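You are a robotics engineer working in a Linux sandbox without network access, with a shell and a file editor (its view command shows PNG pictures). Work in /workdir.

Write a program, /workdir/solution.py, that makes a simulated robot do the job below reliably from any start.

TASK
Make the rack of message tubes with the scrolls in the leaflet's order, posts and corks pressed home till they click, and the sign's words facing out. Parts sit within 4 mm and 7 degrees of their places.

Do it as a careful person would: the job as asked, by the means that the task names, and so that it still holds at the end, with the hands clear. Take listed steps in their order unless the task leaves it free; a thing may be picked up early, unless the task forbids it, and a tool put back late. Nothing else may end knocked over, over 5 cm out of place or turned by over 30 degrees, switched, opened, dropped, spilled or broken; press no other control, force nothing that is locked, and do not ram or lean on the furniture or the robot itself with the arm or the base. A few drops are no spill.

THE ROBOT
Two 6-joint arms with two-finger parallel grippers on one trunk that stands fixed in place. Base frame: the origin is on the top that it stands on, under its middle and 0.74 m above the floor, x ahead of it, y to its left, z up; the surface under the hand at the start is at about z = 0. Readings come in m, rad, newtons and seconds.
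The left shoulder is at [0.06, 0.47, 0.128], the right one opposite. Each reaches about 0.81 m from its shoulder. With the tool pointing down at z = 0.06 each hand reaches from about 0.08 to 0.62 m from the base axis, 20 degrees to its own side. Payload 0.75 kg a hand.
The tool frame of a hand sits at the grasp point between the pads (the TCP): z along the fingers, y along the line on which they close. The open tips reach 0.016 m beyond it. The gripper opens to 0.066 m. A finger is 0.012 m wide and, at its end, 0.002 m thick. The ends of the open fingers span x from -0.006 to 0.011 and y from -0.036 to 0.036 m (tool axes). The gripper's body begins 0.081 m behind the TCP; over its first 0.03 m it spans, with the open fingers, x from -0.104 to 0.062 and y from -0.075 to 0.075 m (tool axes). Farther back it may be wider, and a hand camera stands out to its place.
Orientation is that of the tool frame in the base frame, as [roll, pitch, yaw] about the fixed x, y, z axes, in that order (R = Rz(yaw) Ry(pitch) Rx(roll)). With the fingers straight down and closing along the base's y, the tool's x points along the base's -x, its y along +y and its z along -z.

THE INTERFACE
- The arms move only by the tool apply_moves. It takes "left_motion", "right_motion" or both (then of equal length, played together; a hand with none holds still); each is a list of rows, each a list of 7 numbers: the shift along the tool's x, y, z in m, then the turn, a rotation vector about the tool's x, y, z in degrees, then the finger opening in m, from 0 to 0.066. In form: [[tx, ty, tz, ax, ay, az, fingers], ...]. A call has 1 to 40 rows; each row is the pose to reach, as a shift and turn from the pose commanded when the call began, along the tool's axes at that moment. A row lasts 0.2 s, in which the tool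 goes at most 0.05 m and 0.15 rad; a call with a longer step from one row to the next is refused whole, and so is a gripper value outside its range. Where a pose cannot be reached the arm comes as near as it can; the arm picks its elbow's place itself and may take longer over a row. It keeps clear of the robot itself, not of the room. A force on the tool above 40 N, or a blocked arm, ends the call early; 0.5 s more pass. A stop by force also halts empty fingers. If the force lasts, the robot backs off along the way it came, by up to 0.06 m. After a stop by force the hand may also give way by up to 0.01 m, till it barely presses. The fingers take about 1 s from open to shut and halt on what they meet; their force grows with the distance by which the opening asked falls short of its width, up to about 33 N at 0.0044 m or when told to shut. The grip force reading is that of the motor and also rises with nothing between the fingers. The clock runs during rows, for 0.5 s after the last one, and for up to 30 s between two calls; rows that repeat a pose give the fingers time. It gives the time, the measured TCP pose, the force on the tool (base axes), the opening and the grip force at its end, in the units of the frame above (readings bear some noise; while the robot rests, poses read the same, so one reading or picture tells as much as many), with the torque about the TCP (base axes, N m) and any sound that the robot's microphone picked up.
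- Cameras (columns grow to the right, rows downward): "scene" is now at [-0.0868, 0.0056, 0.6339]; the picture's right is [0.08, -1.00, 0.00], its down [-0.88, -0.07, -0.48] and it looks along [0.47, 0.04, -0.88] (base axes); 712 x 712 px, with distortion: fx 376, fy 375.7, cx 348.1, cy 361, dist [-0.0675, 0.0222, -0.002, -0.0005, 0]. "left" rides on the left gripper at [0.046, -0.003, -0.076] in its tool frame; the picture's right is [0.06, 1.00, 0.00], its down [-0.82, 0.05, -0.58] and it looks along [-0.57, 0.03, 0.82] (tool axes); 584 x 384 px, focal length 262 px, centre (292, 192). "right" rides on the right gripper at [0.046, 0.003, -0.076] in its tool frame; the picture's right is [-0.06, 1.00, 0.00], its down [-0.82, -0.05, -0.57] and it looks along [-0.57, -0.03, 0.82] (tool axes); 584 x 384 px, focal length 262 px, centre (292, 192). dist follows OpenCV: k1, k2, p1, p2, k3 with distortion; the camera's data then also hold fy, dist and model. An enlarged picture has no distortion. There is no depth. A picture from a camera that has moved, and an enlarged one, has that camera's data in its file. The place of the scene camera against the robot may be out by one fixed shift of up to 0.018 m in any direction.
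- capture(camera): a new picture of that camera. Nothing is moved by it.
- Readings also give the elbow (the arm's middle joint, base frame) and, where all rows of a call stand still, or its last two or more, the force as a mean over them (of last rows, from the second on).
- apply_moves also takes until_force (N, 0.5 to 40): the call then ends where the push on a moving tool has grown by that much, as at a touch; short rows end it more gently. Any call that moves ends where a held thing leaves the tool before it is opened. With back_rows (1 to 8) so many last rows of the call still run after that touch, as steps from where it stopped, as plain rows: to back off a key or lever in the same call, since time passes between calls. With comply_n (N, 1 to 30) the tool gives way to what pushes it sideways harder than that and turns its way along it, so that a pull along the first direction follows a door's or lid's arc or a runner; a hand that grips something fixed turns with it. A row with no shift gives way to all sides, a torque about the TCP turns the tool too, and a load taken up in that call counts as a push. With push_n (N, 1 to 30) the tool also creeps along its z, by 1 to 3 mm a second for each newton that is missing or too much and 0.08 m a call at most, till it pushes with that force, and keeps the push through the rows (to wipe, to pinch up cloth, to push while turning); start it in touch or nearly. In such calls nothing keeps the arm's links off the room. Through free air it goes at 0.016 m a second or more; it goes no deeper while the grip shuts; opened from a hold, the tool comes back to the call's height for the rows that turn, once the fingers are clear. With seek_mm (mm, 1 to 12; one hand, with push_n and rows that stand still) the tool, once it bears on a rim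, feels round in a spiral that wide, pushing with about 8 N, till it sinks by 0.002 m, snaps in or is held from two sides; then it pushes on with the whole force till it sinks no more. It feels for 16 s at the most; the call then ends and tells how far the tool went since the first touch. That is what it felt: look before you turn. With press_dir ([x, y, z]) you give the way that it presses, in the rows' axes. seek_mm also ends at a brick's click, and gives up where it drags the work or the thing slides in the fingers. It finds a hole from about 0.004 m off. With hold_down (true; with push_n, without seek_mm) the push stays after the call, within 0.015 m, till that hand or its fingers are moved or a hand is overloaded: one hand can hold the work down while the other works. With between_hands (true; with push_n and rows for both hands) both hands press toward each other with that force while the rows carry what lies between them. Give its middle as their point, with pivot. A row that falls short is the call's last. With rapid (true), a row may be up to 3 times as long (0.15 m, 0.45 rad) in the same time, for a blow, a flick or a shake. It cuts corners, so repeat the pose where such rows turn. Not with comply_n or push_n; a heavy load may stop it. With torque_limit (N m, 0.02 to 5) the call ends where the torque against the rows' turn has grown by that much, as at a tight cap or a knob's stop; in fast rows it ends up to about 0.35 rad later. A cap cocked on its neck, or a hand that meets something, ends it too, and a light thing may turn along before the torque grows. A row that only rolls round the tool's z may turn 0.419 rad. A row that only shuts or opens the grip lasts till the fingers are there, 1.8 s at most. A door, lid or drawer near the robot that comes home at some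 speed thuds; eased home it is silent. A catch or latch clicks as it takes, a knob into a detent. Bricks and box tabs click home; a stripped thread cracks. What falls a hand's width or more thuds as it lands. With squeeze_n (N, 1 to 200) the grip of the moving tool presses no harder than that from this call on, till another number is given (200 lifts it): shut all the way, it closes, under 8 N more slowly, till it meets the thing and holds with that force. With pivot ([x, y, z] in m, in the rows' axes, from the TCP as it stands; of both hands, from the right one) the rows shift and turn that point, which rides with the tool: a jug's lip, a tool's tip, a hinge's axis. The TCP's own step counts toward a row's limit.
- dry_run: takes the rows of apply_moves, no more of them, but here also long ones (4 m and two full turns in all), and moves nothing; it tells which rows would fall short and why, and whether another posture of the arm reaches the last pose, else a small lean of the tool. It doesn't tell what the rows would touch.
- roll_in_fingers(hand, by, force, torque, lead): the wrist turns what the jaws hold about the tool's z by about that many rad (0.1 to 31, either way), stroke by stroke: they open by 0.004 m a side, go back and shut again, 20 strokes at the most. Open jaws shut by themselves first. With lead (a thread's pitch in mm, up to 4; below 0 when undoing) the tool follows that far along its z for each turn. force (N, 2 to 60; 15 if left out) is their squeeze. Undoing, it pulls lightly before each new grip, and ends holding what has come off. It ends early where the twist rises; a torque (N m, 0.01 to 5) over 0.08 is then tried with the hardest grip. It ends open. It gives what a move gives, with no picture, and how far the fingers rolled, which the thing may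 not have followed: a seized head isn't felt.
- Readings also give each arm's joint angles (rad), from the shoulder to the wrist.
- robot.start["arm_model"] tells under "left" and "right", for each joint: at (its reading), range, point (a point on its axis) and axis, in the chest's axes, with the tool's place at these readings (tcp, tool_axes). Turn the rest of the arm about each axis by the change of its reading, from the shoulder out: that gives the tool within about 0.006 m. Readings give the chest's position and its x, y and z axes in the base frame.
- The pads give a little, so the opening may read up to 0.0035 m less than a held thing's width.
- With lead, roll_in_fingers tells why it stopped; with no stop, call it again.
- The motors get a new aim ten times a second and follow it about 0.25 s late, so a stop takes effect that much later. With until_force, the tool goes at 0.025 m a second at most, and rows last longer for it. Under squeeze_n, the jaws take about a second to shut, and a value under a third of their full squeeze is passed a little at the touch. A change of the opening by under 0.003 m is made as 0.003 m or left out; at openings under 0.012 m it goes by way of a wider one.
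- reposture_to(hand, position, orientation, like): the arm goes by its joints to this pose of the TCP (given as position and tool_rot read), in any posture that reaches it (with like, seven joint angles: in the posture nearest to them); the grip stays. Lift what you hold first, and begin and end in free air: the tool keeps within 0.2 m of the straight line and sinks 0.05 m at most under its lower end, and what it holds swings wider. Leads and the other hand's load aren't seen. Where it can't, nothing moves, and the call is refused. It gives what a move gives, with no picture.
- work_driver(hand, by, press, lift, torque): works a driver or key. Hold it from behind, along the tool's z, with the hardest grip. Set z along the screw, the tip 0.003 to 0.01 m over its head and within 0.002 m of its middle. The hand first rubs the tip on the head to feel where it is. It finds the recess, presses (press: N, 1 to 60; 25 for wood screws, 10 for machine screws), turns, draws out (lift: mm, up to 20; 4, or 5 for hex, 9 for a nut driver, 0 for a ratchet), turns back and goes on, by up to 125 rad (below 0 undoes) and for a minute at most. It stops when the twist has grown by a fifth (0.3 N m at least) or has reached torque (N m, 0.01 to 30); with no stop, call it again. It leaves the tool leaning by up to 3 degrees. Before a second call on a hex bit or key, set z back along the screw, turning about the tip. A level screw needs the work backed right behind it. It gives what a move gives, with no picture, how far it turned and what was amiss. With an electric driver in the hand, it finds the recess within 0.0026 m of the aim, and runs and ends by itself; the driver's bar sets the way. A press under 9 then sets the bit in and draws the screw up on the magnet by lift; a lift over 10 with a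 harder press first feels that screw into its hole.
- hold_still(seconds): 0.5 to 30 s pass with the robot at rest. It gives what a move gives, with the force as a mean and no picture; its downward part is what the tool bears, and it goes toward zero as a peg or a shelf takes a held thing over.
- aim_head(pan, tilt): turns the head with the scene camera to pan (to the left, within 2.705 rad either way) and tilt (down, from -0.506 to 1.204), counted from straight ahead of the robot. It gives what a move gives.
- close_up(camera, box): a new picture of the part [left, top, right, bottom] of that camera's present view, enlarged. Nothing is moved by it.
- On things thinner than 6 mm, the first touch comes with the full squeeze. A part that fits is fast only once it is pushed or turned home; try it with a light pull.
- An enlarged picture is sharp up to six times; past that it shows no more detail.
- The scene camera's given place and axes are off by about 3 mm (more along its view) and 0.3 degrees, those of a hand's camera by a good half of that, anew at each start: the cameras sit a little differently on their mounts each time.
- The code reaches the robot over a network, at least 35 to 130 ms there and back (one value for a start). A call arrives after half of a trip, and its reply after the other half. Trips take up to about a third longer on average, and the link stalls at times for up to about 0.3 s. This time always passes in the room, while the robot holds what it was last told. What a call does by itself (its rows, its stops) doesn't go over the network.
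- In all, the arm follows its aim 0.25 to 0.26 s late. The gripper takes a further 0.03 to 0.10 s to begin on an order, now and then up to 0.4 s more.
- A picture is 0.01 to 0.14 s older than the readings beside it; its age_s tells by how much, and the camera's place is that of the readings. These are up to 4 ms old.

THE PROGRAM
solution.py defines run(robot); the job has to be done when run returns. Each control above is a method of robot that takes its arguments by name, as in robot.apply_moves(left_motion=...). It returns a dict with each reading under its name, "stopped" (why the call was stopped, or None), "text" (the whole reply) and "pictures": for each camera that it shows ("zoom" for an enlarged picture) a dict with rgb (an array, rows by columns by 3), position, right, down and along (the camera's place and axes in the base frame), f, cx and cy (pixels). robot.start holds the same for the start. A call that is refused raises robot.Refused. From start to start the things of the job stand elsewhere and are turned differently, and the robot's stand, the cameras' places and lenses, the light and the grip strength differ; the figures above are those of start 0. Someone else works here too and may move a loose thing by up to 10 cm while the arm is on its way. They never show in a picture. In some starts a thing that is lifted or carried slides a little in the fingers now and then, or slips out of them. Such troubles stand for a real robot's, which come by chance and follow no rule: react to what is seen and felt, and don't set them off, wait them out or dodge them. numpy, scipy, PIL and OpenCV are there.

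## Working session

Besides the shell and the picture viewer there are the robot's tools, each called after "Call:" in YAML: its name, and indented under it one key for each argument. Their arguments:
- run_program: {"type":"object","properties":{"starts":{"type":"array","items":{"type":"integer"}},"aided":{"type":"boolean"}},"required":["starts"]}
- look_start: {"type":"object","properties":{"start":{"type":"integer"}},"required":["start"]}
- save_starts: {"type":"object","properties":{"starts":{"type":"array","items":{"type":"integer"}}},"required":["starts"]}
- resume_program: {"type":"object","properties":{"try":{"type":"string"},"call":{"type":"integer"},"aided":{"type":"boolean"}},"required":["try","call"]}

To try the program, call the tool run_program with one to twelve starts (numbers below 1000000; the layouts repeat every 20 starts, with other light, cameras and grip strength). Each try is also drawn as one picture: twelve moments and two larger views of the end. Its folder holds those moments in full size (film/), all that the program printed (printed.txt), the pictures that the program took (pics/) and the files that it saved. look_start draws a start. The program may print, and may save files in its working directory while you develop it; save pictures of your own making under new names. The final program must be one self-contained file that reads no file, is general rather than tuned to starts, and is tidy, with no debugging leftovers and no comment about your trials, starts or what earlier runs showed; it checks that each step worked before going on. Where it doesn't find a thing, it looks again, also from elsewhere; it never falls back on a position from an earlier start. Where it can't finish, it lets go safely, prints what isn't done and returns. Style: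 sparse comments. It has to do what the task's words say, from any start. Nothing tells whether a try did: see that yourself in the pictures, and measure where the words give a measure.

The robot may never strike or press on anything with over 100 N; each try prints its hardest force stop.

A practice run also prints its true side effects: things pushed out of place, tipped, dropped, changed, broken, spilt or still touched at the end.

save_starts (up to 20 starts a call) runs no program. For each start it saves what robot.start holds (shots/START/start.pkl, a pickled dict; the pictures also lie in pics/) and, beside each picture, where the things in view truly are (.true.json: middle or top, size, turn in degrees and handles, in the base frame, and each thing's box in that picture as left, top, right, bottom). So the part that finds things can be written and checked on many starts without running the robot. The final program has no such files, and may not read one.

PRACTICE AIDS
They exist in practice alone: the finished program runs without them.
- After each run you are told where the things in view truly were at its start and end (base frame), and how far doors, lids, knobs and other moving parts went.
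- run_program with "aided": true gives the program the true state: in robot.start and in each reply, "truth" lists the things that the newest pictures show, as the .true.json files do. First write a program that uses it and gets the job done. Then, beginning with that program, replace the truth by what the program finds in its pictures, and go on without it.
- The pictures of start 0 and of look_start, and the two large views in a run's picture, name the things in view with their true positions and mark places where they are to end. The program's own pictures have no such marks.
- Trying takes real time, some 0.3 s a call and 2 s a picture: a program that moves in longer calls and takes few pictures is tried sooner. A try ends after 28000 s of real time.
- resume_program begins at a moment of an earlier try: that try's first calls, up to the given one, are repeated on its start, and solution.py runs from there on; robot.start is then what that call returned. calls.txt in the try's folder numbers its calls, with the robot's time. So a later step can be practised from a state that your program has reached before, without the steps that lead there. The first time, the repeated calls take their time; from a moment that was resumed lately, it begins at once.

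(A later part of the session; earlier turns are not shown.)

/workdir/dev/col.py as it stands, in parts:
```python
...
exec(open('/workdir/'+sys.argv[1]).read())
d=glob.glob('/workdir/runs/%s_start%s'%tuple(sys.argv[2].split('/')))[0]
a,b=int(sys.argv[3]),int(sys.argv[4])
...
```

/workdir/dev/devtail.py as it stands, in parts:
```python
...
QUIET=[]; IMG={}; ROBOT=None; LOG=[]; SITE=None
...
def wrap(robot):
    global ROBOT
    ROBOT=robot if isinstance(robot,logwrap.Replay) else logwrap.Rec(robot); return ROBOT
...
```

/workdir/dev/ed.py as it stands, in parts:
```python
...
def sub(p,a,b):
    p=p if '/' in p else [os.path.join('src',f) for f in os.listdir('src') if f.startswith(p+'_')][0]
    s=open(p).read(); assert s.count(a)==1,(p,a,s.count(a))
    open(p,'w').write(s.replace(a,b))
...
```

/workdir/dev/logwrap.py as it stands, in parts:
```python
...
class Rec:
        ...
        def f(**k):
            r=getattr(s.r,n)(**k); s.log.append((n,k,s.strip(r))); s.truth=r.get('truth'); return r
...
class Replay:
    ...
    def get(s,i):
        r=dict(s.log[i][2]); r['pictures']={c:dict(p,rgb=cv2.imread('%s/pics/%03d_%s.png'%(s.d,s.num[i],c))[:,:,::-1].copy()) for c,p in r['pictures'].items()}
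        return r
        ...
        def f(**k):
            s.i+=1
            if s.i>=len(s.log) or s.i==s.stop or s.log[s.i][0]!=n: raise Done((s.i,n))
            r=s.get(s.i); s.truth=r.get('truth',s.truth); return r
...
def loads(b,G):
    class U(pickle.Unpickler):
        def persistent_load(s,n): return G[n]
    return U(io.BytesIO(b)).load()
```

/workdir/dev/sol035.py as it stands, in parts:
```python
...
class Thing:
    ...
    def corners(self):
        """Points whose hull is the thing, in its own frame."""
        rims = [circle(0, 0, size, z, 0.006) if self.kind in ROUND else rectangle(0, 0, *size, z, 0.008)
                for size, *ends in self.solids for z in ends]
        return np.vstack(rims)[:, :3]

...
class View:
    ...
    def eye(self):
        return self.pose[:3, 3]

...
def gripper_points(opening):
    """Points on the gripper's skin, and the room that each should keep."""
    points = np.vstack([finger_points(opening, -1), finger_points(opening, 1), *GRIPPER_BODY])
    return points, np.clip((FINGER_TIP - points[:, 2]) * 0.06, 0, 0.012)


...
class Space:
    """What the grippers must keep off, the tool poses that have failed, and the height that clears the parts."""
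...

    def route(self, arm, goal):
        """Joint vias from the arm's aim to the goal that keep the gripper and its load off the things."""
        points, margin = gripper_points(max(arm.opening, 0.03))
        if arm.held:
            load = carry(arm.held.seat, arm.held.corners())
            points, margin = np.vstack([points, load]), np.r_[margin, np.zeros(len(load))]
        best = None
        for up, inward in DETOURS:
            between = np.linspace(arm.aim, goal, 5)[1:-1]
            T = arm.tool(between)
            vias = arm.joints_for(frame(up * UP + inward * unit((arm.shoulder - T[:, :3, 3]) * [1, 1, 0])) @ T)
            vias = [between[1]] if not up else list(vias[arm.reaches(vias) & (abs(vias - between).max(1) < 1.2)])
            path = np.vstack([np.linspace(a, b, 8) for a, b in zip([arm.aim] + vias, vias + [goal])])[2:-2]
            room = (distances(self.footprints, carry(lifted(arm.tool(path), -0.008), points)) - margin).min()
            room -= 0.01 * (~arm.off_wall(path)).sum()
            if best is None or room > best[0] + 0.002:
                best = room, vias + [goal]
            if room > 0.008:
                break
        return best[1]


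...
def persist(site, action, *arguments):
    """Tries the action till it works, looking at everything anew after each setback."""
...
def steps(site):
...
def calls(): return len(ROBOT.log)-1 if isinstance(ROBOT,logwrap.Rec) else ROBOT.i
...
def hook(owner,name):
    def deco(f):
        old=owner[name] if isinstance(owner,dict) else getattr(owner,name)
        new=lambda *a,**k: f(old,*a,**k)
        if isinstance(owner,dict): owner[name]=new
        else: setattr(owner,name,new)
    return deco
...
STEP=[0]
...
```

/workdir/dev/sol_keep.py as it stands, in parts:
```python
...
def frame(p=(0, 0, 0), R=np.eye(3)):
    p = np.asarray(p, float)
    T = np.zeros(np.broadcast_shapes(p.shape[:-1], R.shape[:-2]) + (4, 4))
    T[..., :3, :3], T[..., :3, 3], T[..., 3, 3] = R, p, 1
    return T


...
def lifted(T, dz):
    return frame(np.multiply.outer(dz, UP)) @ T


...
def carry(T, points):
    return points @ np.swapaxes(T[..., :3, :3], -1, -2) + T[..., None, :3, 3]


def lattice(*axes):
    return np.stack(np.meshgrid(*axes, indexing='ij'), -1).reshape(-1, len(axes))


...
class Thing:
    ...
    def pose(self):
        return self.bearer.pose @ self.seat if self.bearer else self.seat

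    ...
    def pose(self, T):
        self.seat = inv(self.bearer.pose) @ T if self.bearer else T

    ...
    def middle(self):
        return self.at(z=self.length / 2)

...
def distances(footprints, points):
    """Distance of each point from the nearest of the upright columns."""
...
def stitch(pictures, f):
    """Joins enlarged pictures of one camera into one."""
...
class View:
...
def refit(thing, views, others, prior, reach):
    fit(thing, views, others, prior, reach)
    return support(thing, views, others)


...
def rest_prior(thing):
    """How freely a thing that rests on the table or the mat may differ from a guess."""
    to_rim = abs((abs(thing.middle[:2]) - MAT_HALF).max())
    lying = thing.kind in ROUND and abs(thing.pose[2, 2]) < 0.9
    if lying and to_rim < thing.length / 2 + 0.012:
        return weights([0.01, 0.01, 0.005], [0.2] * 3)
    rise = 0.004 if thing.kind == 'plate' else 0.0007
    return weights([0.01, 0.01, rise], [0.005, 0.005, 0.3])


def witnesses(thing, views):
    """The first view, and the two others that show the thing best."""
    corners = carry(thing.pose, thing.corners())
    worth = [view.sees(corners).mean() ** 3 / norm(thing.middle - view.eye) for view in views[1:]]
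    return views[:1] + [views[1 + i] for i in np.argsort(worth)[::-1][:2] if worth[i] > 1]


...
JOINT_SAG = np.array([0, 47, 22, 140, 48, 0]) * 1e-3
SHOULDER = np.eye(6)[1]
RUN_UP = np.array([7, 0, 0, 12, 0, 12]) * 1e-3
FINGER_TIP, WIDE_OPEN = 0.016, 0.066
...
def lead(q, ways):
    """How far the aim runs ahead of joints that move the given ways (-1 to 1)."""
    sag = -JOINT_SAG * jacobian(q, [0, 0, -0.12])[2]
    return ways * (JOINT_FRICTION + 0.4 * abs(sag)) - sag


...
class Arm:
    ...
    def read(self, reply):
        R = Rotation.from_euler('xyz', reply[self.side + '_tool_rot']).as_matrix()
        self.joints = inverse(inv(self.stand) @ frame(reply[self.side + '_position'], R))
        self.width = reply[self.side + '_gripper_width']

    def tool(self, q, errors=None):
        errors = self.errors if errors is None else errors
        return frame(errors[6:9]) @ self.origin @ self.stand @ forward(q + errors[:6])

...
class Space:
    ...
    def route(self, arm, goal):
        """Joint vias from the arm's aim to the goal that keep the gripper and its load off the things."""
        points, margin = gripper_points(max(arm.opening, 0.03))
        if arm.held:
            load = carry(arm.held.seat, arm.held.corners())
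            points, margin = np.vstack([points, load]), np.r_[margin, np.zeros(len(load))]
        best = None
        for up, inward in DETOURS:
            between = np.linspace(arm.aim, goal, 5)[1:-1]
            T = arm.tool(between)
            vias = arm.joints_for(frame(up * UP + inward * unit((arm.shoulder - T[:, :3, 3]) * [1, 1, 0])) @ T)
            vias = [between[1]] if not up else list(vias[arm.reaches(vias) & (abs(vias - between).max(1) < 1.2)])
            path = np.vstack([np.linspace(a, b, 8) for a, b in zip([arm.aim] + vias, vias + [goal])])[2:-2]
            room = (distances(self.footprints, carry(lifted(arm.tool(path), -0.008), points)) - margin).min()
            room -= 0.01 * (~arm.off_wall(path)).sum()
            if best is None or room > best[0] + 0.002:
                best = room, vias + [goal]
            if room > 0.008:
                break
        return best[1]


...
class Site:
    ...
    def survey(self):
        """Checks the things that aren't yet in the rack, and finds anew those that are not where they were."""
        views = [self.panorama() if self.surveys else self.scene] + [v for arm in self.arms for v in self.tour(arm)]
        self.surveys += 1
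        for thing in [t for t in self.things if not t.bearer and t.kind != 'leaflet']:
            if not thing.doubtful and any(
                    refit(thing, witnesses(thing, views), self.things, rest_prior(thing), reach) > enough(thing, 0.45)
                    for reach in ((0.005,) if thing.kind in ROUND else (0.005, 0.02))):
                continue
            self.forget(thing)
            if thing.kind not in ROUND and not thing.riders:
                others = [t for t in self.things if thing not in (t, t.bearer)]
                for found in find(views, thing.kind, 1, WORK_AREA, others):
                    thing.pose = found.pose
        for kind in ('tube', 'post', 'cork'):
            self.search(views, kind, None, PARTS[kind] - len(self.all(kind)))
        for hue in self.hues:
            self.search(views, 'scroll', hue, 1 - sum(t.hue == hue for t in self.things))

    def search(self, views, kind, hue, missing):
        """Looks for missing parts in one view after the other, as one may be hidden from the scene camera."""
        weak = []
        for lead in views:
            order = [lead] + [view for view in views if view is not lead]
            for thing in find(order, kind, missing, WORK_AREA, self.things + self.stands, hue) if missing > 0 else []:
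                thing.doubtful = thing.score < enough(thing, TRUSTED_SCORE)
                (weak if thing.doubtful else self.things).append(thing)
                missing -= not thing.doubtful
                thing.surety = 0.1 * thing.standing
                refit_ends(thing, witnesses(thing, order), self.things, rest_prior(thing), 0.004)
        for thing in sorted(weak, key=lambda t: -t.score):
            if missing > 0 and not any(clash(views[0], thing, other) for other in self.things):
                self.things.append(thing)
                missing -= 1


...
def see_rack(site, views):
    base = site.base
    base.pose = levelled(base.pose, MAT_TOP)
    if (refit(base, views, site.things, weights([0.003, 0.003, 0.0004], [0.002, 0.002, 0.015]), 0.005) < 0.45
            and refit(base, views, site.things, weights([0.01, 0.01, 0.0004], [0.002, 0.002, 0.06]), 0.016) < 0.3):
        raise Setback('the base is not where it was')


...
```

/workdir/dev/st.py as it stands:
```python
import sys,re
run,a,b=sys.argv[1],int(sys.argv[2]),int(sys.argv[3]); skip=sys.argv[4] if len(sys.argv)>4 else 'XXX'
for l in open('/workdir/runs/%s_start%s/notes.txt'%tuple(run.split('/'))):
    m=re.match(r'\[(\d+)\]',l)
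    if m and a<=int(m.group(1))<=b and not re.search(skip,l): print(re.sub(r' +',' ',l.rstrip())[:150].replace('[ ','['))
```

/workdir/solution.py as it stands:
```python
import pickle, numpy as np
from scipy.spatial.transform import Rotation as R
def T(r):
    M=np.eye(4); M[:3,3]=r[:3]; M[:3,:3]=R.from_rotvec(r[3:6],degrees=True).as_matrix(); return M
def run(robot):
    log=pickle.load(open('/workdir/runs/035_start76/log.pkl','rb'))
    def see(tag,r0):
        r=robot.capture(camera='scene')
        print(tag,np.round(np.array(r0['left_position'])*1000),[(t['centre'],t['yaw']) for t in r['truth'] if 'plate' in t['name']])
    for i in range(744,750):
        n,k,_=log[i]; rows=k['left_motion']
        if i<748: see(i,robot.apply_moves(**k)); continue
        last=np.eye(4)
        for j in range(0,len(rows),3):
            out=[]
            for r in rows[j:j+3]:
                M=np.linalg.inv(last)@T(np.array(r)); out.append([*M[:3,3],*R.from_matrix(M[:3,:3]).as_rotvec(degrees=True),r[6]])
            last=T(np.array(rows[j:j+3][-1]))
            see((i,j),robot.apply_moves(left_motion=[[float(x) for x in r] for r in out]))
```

Call:
resume_program:
  try: "035_start76"
  call: 743
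  aided: true

```text
start 76: the program ran to its end; ended at 1082 s after 26 calls; force stops 0; side effects: tubes cork2 is still touched; picture: runs/036_start76/film.png
truly, at the start (base frame, m): rack top plate middle [0.27, -0.035, 0.021], turned -90.0 degrees; message tube middle [0.399, 0.246, 0.053], turned -113.0 degrees; pink message scroll middle [0.437, -0.342, 0.046], turned -90.0 degrees; message tube middle [0.338, 0.271, 0.053], turned 38.0 degrees; yellow message scroll middle [0.437, -0.201, 0.046], turned -90.0 degrees; message tube middle [0.398, 0.427, 0.012], turned 163.0 degrees; green message scroll middle [0.437, -0.389, 0.046], turned -90.0 degrees; message tube middle [0.494, 0.092, 0.053], turned -140.0 degrees; blue message scroll middle [0.437, -0.248, 0.046], turned -90.0 degrees; message tube middle [0.437, 0.125, 0.056], turned -90.0 degrees; purple message scroll middle [0.437, -0.295, 0.046], turned -90.0 degrees; rack sign middle [0.27, -0.275, 0.025], turned -90.0 degrees; rack post middle [0.302, 0.136, 0.019], turned -46.0 degrees; rack post middle [0.168, 0.178, 0.009], turned 179.0 degrees; cork stopper middle [0.478, 0.375, 0.011], turned -115.0 degrees; cork stopper middle [0.371, 0.195, 0.021], turned 17.0 degrees
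truly, at the end (base frame, m): rack top plate middle [0.361, -0.073, 0.069], turned -94.0 degrees; message tube middle [0.365, -0.032, 0.063], turned -137.0 degrees; pink message scroll middle [0.37, 0.007, 0.057], turned -43.0 degrees; message tube middle [0.361, -0.073, 0.063], turned 8.0 degrees; yellow message scroll middle [0.366, -0.033, 0.057], turned -45.0 degrees; message tube middle [0.368, 0.008, 0.063], turned 25.0 degrees; green message scroll middle [0.363, -0.074, 0.057], turned -75.0 degrees; message tube middle [0.359, -0.112, 0.063], turned -160.0 degrees; blue message scroll middle [0.361, -0.112, 0.057], turned -54.0 degrees; message tube middle [0.356, -0.152, 0.063], turned -104.0 degrees; purple message scroll middle [0.355, -0.153, 0.057], turned -99.0 degrees; rack sign middle [0.27, -0.275, 0.025], turned -90.0 degrees; rack post middle [0.37, 0.037, 0.051], turned -99.0 degrees; rack post middle [0.354, -0.182, 0.051], turned 55.0 degrees; cork stopper middle [0.359, -0.112, 0.107], turned -66.0 degrees; cork stopper middle [0.368, 0.008, 0.107], turned 12.0 degrees
744 [464.  13.  58.] [([0.388, -0.036, 0.069], -90.0)]
745 [464.  13.  43.] [([0.388, -0.036, 0.069], -90.0)]
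746 [463.  14.  40.] [([0.388, -0.036, 0.069], -90.0)]
747 [463.  14.  40.] [([0.388, -0.036, 0.069], -90.0)]
(748, 0) [463.  14.  51.] [([0.388, -0.036, 0.069], -90.0)]
(748, 3) [462.  13.  86.] [([0.388, -0.036, 0.069], -90.0)]
(748, 6) [462.  14. 122.] [([0.388, -0.036, 0.069], -90.0)]
(748, 9) [461.  14. 157.] [([0.388, -0.036, 0.069], -90.0)]
(748, 12) [460.  14. 173.] [([0.388, -0.036, 0.069], -90.0)]
(749, 0) [408. -44. 151.] [([0.388, -0.036, 0.069], -90.0)]
(749, 3) [347. -93. 148.] [([0.362, -0.071, 0.069], -94.0)]
(749, 6) [ 265. -140.  157.] [([0.361, -0.073, 0.069], -94.0)]
(749, 9) [ 234. -152.  163.] [([0.361, -0.073, 0.069], -94.0)]
```

```bash
cd /workdir; cp dev/sol_keep.py solution.py; grep -h "fit base r16" runs/02[4-9]_*/notes.txt runs/03*/notes.txt -H | grep -v 035_start76 | cut -c1-120 | head -40; echo; grep -h "fit base r5" runs/035_start{68,69,70,71,72,75,77}/notes.txt runs/027*/notes.txt | awk '{v=$NF; if (v=="unlocated") v=$(NF-1); print v}' | sort -n | awk '{a[NR]=$1} END{print NR,a[1],a[2],a[3],a[int(NR*.01)],a[int(NR*.05)],a[int(NR*.5)]}'
```

```text
runs/024_start40/notes.txt:[94]   fit base r16 [-0.1  0.2  0.2 -0.4 -0.3 -0.7] 0.273 
runs/027_start49/notes.txt:[487]   fit base r16 [-0.1  0.   0.1  0.2 -0.1  0.1] 0.375 unlocated

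563 0.374 0.457 0.527 0.536 0.593 0.69
```

```bash
cd /workdir; export OMP_NUM_THREADS=1 OPENBLAS_NUM_THREADS=1; cat dev/ed.py; cat build.py; python3 - <<'E'
exec(open('/workdir/dev/ed.py').read())
sub('g','''            if thing.kind not in ROUND and not thing.riders:
''','''            if thing.riders:
                self.retrace(thing, views)
            elif thing.kind not in ROUND:
''')
sub('g','''    def search(self, views, kind, hue, missing):''','''    def retrace(self, thing, views):
        """Finds the half-built rack where it has been shifted to."""
        start, fits = thing.pose, []
        for shift in lattice(*[np.linspace(-0.1, 0.1, 9)] * 2, [0]):
            thing.pose = frame(shift) @ start
            fits.append((refit(thing, views[:1], self.things, rest_prior(thing), 0.018), thing.pose))
        thing.pose = max(fits, key=lambda f: f[0])[1]
        refit(thing, witnesses(thing, views), self.things, rest_prior(thing), 0.005)

    def search(self, views, kind, hue, missing):''')
sub('i','0.016) < 0.3)','0.016) < 0.37)')
sub('f','''            room = (distances(self.footprints, carry(lifted(arm.tool(path), -0.008), points)) - margin).min()
''','''            drooping = np.array([q - lead(q, LIFTING) for q in path])
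            room = (distances(self.footprints, carry(arm.tool(drooping), points)) - margin).min()
''')
sub('f','if room > 0.008:','if room > 0.012:')
sub('e','SHOULDER = np.eye(6)[1]\n','SHOULDER, LIFTING = np.eye(6)[1], np.array([0, -1, -1, 0, 0, 0])\n')
E
python3 build.py dev/devtail.py; cat > dev/rt.py <<'E'
import sys,pickle,glob
exec(open('/workdir/solution.py').read())
d='/workdir/runs/035_start76'
site=SITE=logwrap.loads(open(d+'/state19_738.pkl','rb').read(),G)
R=logwrap.Replay(d); wrap(R)
L=R.log
i=[k for k in range(772,810) if L[k][0]=='close_up']; print(i)
pics=[R.get(k)['pictures']['zoom'] for k in i[:3]]
v=View(stitch(pics,np.median([p['f'] for p in pics])),site.eye)
QUIET.append(1)
t=time.time(); print(site.base.at()*1e3); site.retrace(site.base,[v]); print(site.base.at()*1e3,time.time()-t)
print(sorted([float(l.split(']')[-1].split()[0]) for l in LOG])[::-1][:20])
arm=site.arms[0]
for q in ([-36,41,44,-42,79,76],[-48,38,50,-28,67,51],[-76,30,65,5,39,-9]):
    q=np.array(q)*DEG; print((arm.tool(q)-arm.tool(q-lead(q,LIFTING)))[:3,3]*1e3)
E
python3 dev/rt.py
```

```text
import os; os.chdir('/workdir')
def sub(p,a,b):
    p=p if '/' in p else [os.path.join('src',f) for f in os.listdir('src') if f.startswith(p+'_')][0]
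    s=open(p).read(); assert s.count(a)==1,(p,a,s.count(a))
    open(p,'w').write(s.replace(a,b))
def swap(p,name,new):
    """replace a whole top-level def or method"""
    import re
    p=p if '/' in p else [os.path.join('src',f) for f in os.listdir('src') if f.startswith(p+'_')][0]
    s=open(p).read(); m=list(re.finditer(r'^( *)def %s\('%name,s,re.M)); assert len(m)==1,(name,len(m)); m=m[0]
    e=re.compile(r'\n\n+(?= {0,%d}[^ \n])|\n*\Z'%len(m.group(1))).search(s,m.start())
    open(p,'w').write(s[:m.start()]+new.strip('\n')+s[e.start():] if new else s[:m.start()]+s[e.end():])
import sys,glob
tail=sys.argv[1:] 
files=sorted(glob.glob('/workdir/src/[a-y]_*.py'))+tail
open('/workdir/solution.py','w').write(''.join(open(f).read() for f in files).rstrip()+'\n')
[776, 777, 778]
[15.5  0.1 10.1]
[  4.  -23.8  10.3] 3.3531224727630615
[0.758, 0.752, 0.752, 0.516, 0.467, 0.435, 0.433, 0.417, 0.407, 0.397, 0.389, 0.382, 0.371, 0.362, 0.306, 0.302, 0.296, 0.292, 0.29, 0.286]
[-0.7 -0.8 33.7]
[ 0.5 -1.7 35.1]
[ 0.4 -1.4 37.4]
```

```bash
cd /workdir; export OMP_NUM_THREADS=1 OPENBLAS_NUM_THREADS=1; python3 - <<'E'
exec(open('/workdir/dev/ed.py').read())
sub('f','''            drooping = np.array([q - lead(q, LIFTING) for q in path])
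''','''            drooping = np.array([q - lead(q, ways) for q, ways in zip(path, np.sign(np.gradient(path, axis=0)))])
''')
sub('e','SHOULDER, LIFTING = np.eye(6)[1], np.array([0, -1, -1, 0, 0, 0])\n','SHOULDER = np.eye(6)[1]\n')
E
python3 build.py dev/devtail.py; cat > dev/rt2.py <<'E'
# routes: old vs new on a replay
import sys,pickle,glob
exec(open('/workdir/solution.py').read())
newroute=Space.route
exec(open('/workdir/dev/sol035.py').read())
import re,textwrap
src=open('/workdir/src/f_plan.py').read(); m=re.search(r'    def route.*?return best\[1\]',src,re.S).group(0)
exec(textwrap.dedent(m).replace('def route','def route2').replace('return best[1]','return best').replace('best = room, vias + [goal]','best = room, vias + [goal], up'))
def clearance(sp,arm,vias):
    points, margin = gripper_points(max(arm.opening, 0.03))
    if arm.held:
        load = carry(arm.held.seat, arm.held.corners()); points, margin = np.vstack([points, load]), np.r_[margin, np.zeros(len(load))]
    path = np.vstack([np.linspace(a, b, 8) for a, b in zip([arm.aim] + vias, vias)])[2:-2]
    dr=np.array([q - lead(q, ways) for q, ways in zip(path, np.sign(np.gradient(path, axis=0)))])
    return (distances(sp.footprints, carry(arm.tool(dr), points)) - margin).min()
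@hook(Space,'route')
def _(old,sp,arm,goal):
    v=old(sp,arm,goal); c=clearance(sp,arm,v)
    if c<0.012:
        b=route2(sp,arm,goal); print(calls()+1,arm.side,arm.held and arm.held.kind,'old %.0f (%d vias) new %.0f up %.2f'%(c*1e3,len(v),b[0]*1e3,b[2]),flush=True)
    return v
picture=lambda *a,**k:0
d=glob.glob('/workdir/runs/%s_start%s'%tuple(sys.argv[1].split('/')))[0]
f=glob.glob(d+'/state%02d*'%int(sys.argv[2]))[0]
site=SITE=logwrap.loads(open(f,'rb').read(),G); k0=int(f[:-4].split('_')[-1])
R=logwrap.Replay(d,int(sys.argv[3])); R.i=k0; site.robot.robot=wrap(R); STEP[0]=int(os.path.basename(f)[5:7])
try:
    for step in list(steps(site))[STEP[0]:]: persist(site,*step)
except logwrap.Done as e: print(e)
E
(python3 dev/rt2.py 035/76 10 772 > /tmp/a.txt 2>&1 &) ; python3 dev/rt2.py 035/71 1 900; cat /tmp/a.txt
```

```text
54 right post old 10 (3 vias) new 10 up 0.10
749 left cork old -1 (2 vias) new 19 up 0.02
setback: the base is not where it was
(772, 'apply_moves')
```

```bash
cd /workdir; python3 dev/st.py 035/76 40 135 'peck|r12|grip|sink' | cut -c1-170; echo; python3 dev/st.py 035/76 206 262 'peck|r12|sink' | cut -c1-130; echo;  python3 dev/st.py 035/76 370 425 'peck|r12|sink' | cut -c1-130
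```

```text
[40] fit base r5 [0.3 -0. -0.4 0.6 -2. 0.7] 0.908
[40] fit plate r5 [0. -0. -0.1 0.2 -2.6 0.1] 0.921
[40] fit tube block r5 [0.1 0.1 -0. -0.8 -4.9 -0.9] 0.824
[40] fit scroll block r5 [-0.2 0.1 0.3 0.4 -2.6 0.2] 0.873
[40] fit sign r5 [0. -0.1 -0.1 0.3 0.9 -3.9] 0.836
[40] fit tube r4 [-0. -0. 0. -0. 0. -0.] 0.712
[40] fit tube r4 [0.2 0.2 1.5 -1.1 0.7 -0. ] 0.663
[40] ENDS tube up 1.0 0.1 0.149
[40] fit tube r4 [0. 0. 0. -0.3 -0.2 0. ] 0.672
[40] fit tube r4 [-0. 0.2 1.7 -0.9 -0.9 0. ] 0.602
[40] ENDS tube up 1.0 0.1 0.17
[40] fit tube r4 [-0. -0. -0. -1.3 1. -0. ] 0.578
[40] fit tube r4 [0.1 -0.1 1.7 -0.4 1.1 -0. ] 0.524
[40] ENDS tube up 1.0 0.1 0.154
[40] fit tube r4 [0. -0. -0.1 -0.1 0.3 -0. ] 0.592
[40] fit tube r4 [1.8 0.2 0.6 0.4 0.1 -0. ] 0.514
[40] ENDS tube up 1.0 0.1 0.178
[40] fit tube r4 [-0.5 -0.4 0.6 -1.3 0.4 0.2] 0.46
[40] fit tube r4 [0.1 1.5 0.5 -1.2 0.4 -1.3] 0.443
[40] ENDS tube up -0.0 0 0.0169
[40] fit post r4 [0. 0. -0. 0.2 -0.2 0.1] 0.896
[40] fit post r4 [-0. -0. 0. 0. -0. -0.7] 0.772
[40] ENDS post up 0.0 0 0.123
[40] fit post r4 [1.2 1.1 -3.2 17. -0.3 8.2] 0.742
[40] fit post r4 [1. 1. -2.6 17. -0.2 6.2] 0.626
[40] ENDS post up -0.0 0 0.116
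[40] fit cork r4 [0. -0. -0. -1.7 -0.7 -0. ] 0.879
[40] fit cork r4 [1.2 -4.4 0.4 -0.1 0.3 -0. ] 0.397
[40] ENDS cork up 1.0 0.1 0.582
[40] fit cork r4 [0.1 0. -0.1 0.4 -1. 0. ] 0.844
[40] fit cork r4 [4.3 2.1 0.1 -0. 0. -0. ] 0.223
[40] ENDS cork up 1.0 0.1 0.721
[40] fit cork r4 [0.1 -0. -0.1 -1.3 -2. -0. ] 0.819
[40] fit cork r4 [2.2 -2.8 0.1 -0.4 -0.2 -0. ] 0.195
[40] ENDS cork up 1.0 0.1 0.724
[40] fit cork r4 [0. 0. -0. 0.2 -0.9 -0. ] 0.808
[40] fit cork r4 [1.3 2.2 0.1 0. 0. 0. ] 0.198
[40] ENDS cork up 1.0 0.1 0.71
[40] fit cork r4 [-0.1 -0.1 0.1 -1. 0.1 0. ] 0.799
[40] fit cork r4 [-2.5 -2.5 -0.1 0. -0.2 0. ] 0.294
[40] ENDS cork up 1.0 0.1 0.604
[40] SURVEY t[34 281 53]:1.19 t[-27 306 53]:1.16 t[72 160 55]:1.00 t[130 127 52]:0.97 t[32 461 14]:0.91 p[-63 171 19]:1.37 p[-195 215 3]:1.15 c[28
[40] STEP 1 post 0.11
[40] PLAN post cost 5.79 left from [-63.1 170.5 18.9] up 0.0 pitch -55 (array([-130., 200., 10.]), 1) cpu 1.2
[45] fit post r7 [0.3 0.6 0.1 -0.8 0.9 1.4] 0.853
[45] fit post r7 [0.4 0.7 0.2 -0.7 0.7 1.1] 0.822
[45] ENDS post up -0.0 0.123 0.131
[54] fit post r4 [-0.4 0.5 0.1 2.1 6.2 -0. ] 0.745
[54] ENDS post up 1.0 0.131 0.125
[56] LETGO post [0. 0. 0.6]
[59] PLAN post cost 0.63 left from [-130. 200.5 35. ] up 1.0 pitch 12 goal cpu 0.2
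[63] fit post r7 [0.1 -0.3 0.3 0.4 -0.4 -0. ] 0.846
[72] fit post r4 [-0.7 -0.2 -0.4 -2.1 1.4 -0. ] 0.719
[72] ENDS post up 1.0 0.125 0.151
[72] fit base r5 [-0.1 0.1 0.2 -0.7 -1.1 -0.6] 0.868
[72] ENTER post left tilt 12
[76] ENTERED 1
[77] bear 4 [-0.6 0.8 -9. 6.6 5.7 0. ] F [1.1, -0.6, 6.5]
[78] bear 9 [-0.6 0.8 -9.4 5.1 4.4 -0.1] F [4.1, -5.1, 14.2]
[79] bear 14 [-1.3 0.8 -10.6 5.8 5. -0.2] F [2.7, -3.0, 17.5] snap
[80] LETGO post [-0.8 0.8 -3.2]
[83] STEP 2 post -0.11
[83] PLAN none post
[83] PLAN none post
[83] PLAN none post
[83] PLAN none post
[83] RECOVER
[122] fit base r5 [0.3 0. -0.1 0.8 -0.9 -0.3] 0.914
[122] fit plate r5 [0.3 -0. -0.5 -0.6 1.7 -0.4] 0.824
[122] fit tube block r5 [-0. -0.1 0.1 -0.1 -2.3 0.1] 0.872
[122] fit scroll block r5 [0. -0. 0. -0.9 -2.3 -0.6] 0.887
[122] fit sign r5 [-0. 0.1 -0.1 -0.1 1. -0.1] 0.846
[122] fit tube r5 [-0.1 -0.2 0. 1.1 0.3 -0. ] 0.644
[122] fit tube r5 [-0. 0. -0.2 0.5 0.9 -0. ] 0.656
[122] fit tube r5 [-0.6 -0.1 0.3 -1.5 4.7 -0. ] 0.599
[122] fit tube r5 [-0.4 0. 0.3 0.5 0.7 -0. ] 0.57
[122] fit tube r5 [0.1 -0. 0. -1.3 0.4 0.5] 0.406
[122] fit post r5 [-1.8 -1.6 4.8 5. 0.2 -4.4] 0.597
[122] fit cork r5 [0.1 -0.1 -0.1 -1.3 -0.2 -0. ] 0.862
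[122] fit cork r5 [-0.1 0.1 0.3 -0.4 -1.2 -0. ] 0.842
[122] fit cork r5 [-0.1 -0.1 -0. -0.2 -1.4 0. ] 0.832
[122] fit cork r5 [0. -0. -0.1 0.6 -0.9 0. ] 0.85
[122] fit cork r5 [-0.4 -0.3 0.4 -0.6 -0. 0. ] 0.836
[122] SURVEY t[34 281 53]:1.19 t[-27 306 52]:1.16 t[72 160 56]:1.00 t[129 127 52]:0.97 t[32 461 14]:0.91 p[-197 214 8]:1.15 c[28 -388 20]:1.37 c[1
[122] PLAN post cost 6.1 left from [-196.9 213.5 7.8] up -0.0 pitch 52 goal cpu 1.2
[127] fit post r7 [-0.3 0.7 -1.4 23.7 1. -20.8] 0.886
[127] fit post r7 [-0.1 1. -1.6 46.6 1.1 -22. ] 0.813
[127] ENDS post up -0.1 0.116 0.172
[127] SETBACK no room for the left hand with the post
[128] PLAN post cost 7.71 left from [-197.2 214.2 6.3] up -0.1 pitch 90 (array([-37.5, 201.7, 19. ]), 0) cpu 1.5
[132] fit post r7 [-0. -1.9 0.2 0.2 0. -0.5] 0.669
[132] fit post r7 [0. -1.3 0.5 -0.5 0.1 -0.9] 0.534
[132] ENDS post up -0.1 0.172 0.235

[207] grip 28 28.3
[208] STEP 3
[208] STEP 4 plate 0
[208] PLAN plate cost 0.454 right from [-95.1 0.1 21.3] up 1.0 pitch 12 goal cpu 0.0
[211] fit plate r7 [0.2 -0.2 0.6 -1.3 0.6 -0.6] 0.875
[215] grip 0 43
[216] SETBACK stopped in row 7 (right hand): the held thing left the tool; the commanded pose is now the measured one
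[216] RECOVER
[248] fit base r5 [0.6 -0.2 -0.2 0.3 -0.8 -4.1] 0.893
[248] fit plate r5 [2.4 3.8 -6.4 2.9 -2.9 7.8] 0.273
[248] fit plate r20 [0.7 -9.3 -1.8 -2. -1.6 -12.3] 0.252
[248] fit tube block r5 [-0.2 -0. 0.2 -0.7 -0.9 -0.3] 0.902
[248] fit scroll block r5 [0.1 -0. -0.1 -0.5 -0.7 -0.4] 0.91
[248] fit sign r5 [0.1 -0.1 -0.1 1.4 0.2 3.4] 0.863
[248] fit tube r5 [0. 0. -0. -1. -1. 0.] 0.677
[248] fit tube r5 [-0.1 -0.2 0.5 0.3 -0.2 0. ] 0.647
[248] fit tube r5 [0.3 0.2 -0.1 2. -0.6 0. ] 0.616
[248] fit tube r5 [-0.3 -0. 0.5 0.1 -3.3 0. ] 0.62
[248] fit tube r5 [-0.4 -0.3 0.4 -0.5 0.1 -2.7] 0.391
[248] fit cork r5 [0.1 -0.1 -0.1 -1.4 -0.4 -0. ] 0.892
[248] fit cork r5 [0. 0. 0.1 0.2 -1.9 0. ] 0.805
[248] fit cork r5 [0.1 0. 0.4 -0.8 -1.5 -0. ] 0.794
[248] fit cork r5 [-0.1 -0.1 0.1 0.4 -1. 0. ] 0.839
[248] fit cork r5 [0. -0. 0.1 -1.3 -0.1 0. ] 0.747
[248] SURVEY t[34 281 53]:1.19 t[-27 306 53]:1.16 t[72 160 56]:1.00 t[129 127 53]:0.97 t[32 460 14]:0.91 c[28 -388 20]:1.37 c[106 
[248] PLAN plate cost 0.796 right from [-93.4 0.3 22. ] up 1.0 pitch -12 goal cpu 0.0
[251] fit plate r7 [0.4 0.9 -0. 1.5 0.7 -0.2] 0.873
[255] grip 0 43
[260] fit plate r4 [0.4 -1.9 -0.7 -3.3 -4.5 -3.6] 0.717
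[260] fit base r5 [-0.1 0. 0.2 0.1 0. 0.5] 0.839
[260] ENTER plate right tilt 12

[370] fit base r5 [0.1 -0.1 0.2 0.4 -1.4 -0.1] 0.734
[370] fit tube r8 [0. 0.7 0.4 -0.9 -5.2 -0. ] 0.622
[370] INSPECT tube 1 0.383
[370] STEP 9 tube 0.08
[370] PLAN tube cost 5.75 left from [32.1 460.2 14.1] up -0.0 pitch -90 (array([-27.5, 170. , 22.7]), 0) cpu 1.5
[374] fit tube r7 [0.6 1.6 -1.5 2.1 -0.6 3.2] 0.422
[374] fit tube r7 [1.3 3.3 -1. -0.3 0.1 -0.5] 0.312
[374] ENDS tube up -0.0 0.0169 0.127
[378] grip 0 24.8
[379] SETBACK stopped in row 9 (left hand): the held thing left the tool; the commanded pose is now the measured one
[379] RECOVER
[417] fit base r5 [-0.1 0. 0.2 0.4 -2.3 0.3] 0.811
[417] fit tube block r5 [0.5 0.1 -0.5 0.7 -1. 0.3] 0.885
[417] fit scroll block r5 [0.1 -0. -0. 1.7 -2. 1.9] 0.847
[417] fit sign r5 [-0.1 0. 0.1 0.1 -0.2 -2.6] 0.803
[417] fit cork r5 [-0.1 -0. 0.1 -1.3 -0.5 -0. ] 0.879
[417] fit cork r5 [0.2 -0.2 -0.4 -0.5 -0.6 -0. ] 0.853
[417] fit cork r5 [0.5 -0.2 -0.3 0. -0.3 0. ] 0.852
[417] fit cork r5 [0.1 0.1 0. 0.7 -0.9 0. ] 0.797
[417] fit cork r5 [0.6 0.2 -0.5 -0.9 0.1 -0. ] 0.781
[417] fit tube r4 [-0.2 -0.1 0.2 -1.4 0.5 -1.7] 0.465
[417] fit tube r4 [-0.9 -2.1 0.3 -0.7 0.2 -1.8] 0.481
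[417] ENDS tube up -0.0 0 0.0163 FLIPPED
[417] SURVEY c[28 -388 20]:1.37 c[106 -83 20]:1.34 c[94 42 20]:1.31 c[6 230 20]:1.31 c[113 410 11]:1.29 t[34 475 13]:0.95
[417] PLAN tube cost 6.09 left from [34.4 474.8 13. ] up -0.0 pitch -90 (array([-27.5, 170. , 22.7]), 0) cpu 1.5
[422] fit tube r7 [0.3 0.5 -1. -0.3 0.1 0.5] 0.551
[422] fit tube r7 [0.9 2.3 -1.2 -1. 0.3 -0.5] 0.488
[422] ENDS tube up -0.0 0.0163 0.0793
```

```bash
cd /workdir; export OMP_NUM_THREADS=1 OPENBLAS_NUM_THREADS=1; python3 - <<'E'
exec(open('/workdir/dev/ed.py').read())
sub('d','''    to_rim = abs((abs(thing.middle[:2]) - MAT_HALF).max())
    lying = thing.kind in ROUND and abs(thing.pose[2, 2]) < 0.9
    if lying and to_rim < thing.length / 2 + 0.012:
''','''    off_mat = (abs(carry(thing.pose, thing.corners())[:, :2]) - MAT_HALF).max(1)
    lying = thing.kind in ROUND and abs(thing.pose[2, 2]) < 0.9
    if lying and off_mat.min() < 0.012 and off_mat.max() > -0.012:
''')
E
python3 build.py dev/devtail.py; python3 dev/st.py 035/69 36 50 'peck|r12|sink|r4' | cut -c1-330;python3 dev/st.py 035/69 319 365 'peck|r12|sink|r5' | cut -c1-330; echo;  python3 dev/st.py 035/77 546 600 'peck|r12|sink|r5' | cut -c1-230; echo;  python3 dev/st.py 035/75 58 66 'r12|r5' | cut -c1-230
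```

```text
[40] fit base r5 [0.1 0. -0.1 0.4 -2.2 0.4] 0.929
[40] fit plate r5 [0.1 0. -0.1 0.1 -3. 0. ] 0.934
[40] fit tube block r5 [-0. 0. 0.1 -0.4 -3.3 -0.2] 0.887
[40] fit scroll block r5 [-0.2 0. 0.3 0.3 -0.8 0.5] 0.898
[40] fit sign r5 [0.1 -0.2 -0.1 -0. -0.1 -5.4] 0.837
[40] ENDS tube up 0.0 0 0.0239 FLIPPED
[40] ENDS tube up 1.0 0.1 0.137
[40] ENDS tube up 1.0 0.1 0.14
[40] ENDS tube up 0.1 0 0.00932
[40] ENDS tube up 0.1 0 0.00822
[40] ENDS tube up 1.0 0.1 0.139
[40] ENDS post up -0.0 0 0.0844
[40] ENDS post up -0.0 0 0.101
[40] ENDS cork up 1.0 0.1 0.636
[40] ENDS cork up 1.0 0.1 0.735
[40] ENDS cork up 1.0 0.1 0.737
[40] ENDS cork up 1.0 0.1 0.681
[40] ENDS cork up 1.0 0.1 0.691
[40] SURVEY t[218 313 13]:0.91 t[-45 414 42]:0.90 t[34 189 52]:1.14 t[216 245 7]:0.89 t[143 184 53]:0.93 p[-198 239 9]:1.30 p[-107 301 19]:1.28 c[-2
[40] STEP 1 post 0.11
[40] PLAN post cost 5.02 left from [-198.1 239. 8.8] up -0.0 pitch -45 (array([0., 370., 10.]), 1) cpu 1.1
[45] fit post r7 [1.7 4. -0.1 -0.1 -0. 103.7] 0.0531
[45] fit post r7 [1.4 -0.3 -0.1 -0.1 -0. 174.1] 0.0537
[45] ENDS post up -0.0 0.0844 0.0839
[45] SETBACK the post is not where it was
[45] RECOVER
[47] grip 36.2 35.8
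[320] grip 35 34.6
[323] fit tube r8 [0.7 -1.1 -0.3 -1.2 3.8 0. ] 0.592
[323] INSPECT tube 1 -0.25
[323] STEP 9 tube 0.08
[323] PLAN none tube
[323] PLAN none tube
[323] PLAN none tube
[323] PLAN none tube
[323] SETBACK the tube can't be gripped as it is needed
[323] RECOVER
[352] fit tube r4 [0.2 -0. 0.3 -0.6 -9.4 -8. ] 0.374
[352] fit tube r4 [1.8 -0.5 0.7 -1.4 -12.9 1.4] 0.37
[352] ENDS tube up 0.0 0 0.00448
[352] SURVEY c[-2 302 20]:1.36 c[-47 -183 20]:1.36 c[93 -74 20]:1.36 c[-40 256 20]:1.35 c[4 -265 20]:1.34 t[206 241 17]:0.84
[352] PLAN tube cost 6.56 left from [206.3 241.2 16.7] up 0.0 pitch 120 (array([-81.2, 303.2, 22.7]), 0) cpu 1.5
[357] fit tube r7 [6.5 2.7 -4.8 3.9 46.8 26.1] 0.568 unlocated
[357] fit tube r7 [6.7 2.7 -5.1 -0.1 12.3 29.1] 0.494 unlocated
[357] ENDS tube up 0.0 0.00448 0.0785
[361] grip 0 24.6

[547] grip 35 35.1
[547] STEP 18 cork -0.04
[547] PLAN cork cost 3.57 right from [141.7 -45.9 20. ] up 1.0 pitch 32 goal cpu 0.2
[552] fit cork r7 [4.4 3.6 -0. -0.1 -0. -0. ] 0.168
[552] fit cork r7 [-0.2 -0.9 -0.1 -0. 0.1 -0. ] 0.162
[552] ENDS cork up 1.0 0.648 0.106
[552] SETBACK the cork is not where it was
[552] RECOVER
[554] grip 43.1 43.3
[591] fit cork r4 [0. 0. 0. -0.5 -0.3 0. ] 0.787
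[591] fit cork r4 [1.5 -5. 0.3 -0.1 -0.2 0. ] 0.266
[591] ENDS cork up 1.0 0.1 0.621
[591] SURVEY c[107 51 20]:1.31 c[92 11 20]:1.29
[591] PLAN cork cost 3.99 left from [107. 50.9 20.2] up 1.0 pitch 32 goal cpu 1.4
[596] fit cork r7 [0.7 0.7 0.9 -1.9 0.4 -0. ] 0.817
[596] fit cork r7 [-0. -5.4 0. 0.1 0.1 0. ] 0.285
[596] ENDS cork up 1.0 0.647 0.633
[600] grip 0 23.8

[58] grip 28 28.4
[59] PLAN post cost 0.514 left from [-119.6 341. 35. ] up 1.0 pitch 12 goal cpu 0.2
[63] fit post r7 [0.3 0.1 0.2 -0.3 0.3 0. ] 0.868
[65] sink 0 [-0.5 0.6 3. 2.2 1.1 -1. ] push 4.7
[65] SETBACK the fingers met something above the post
[65] RECOVER
```

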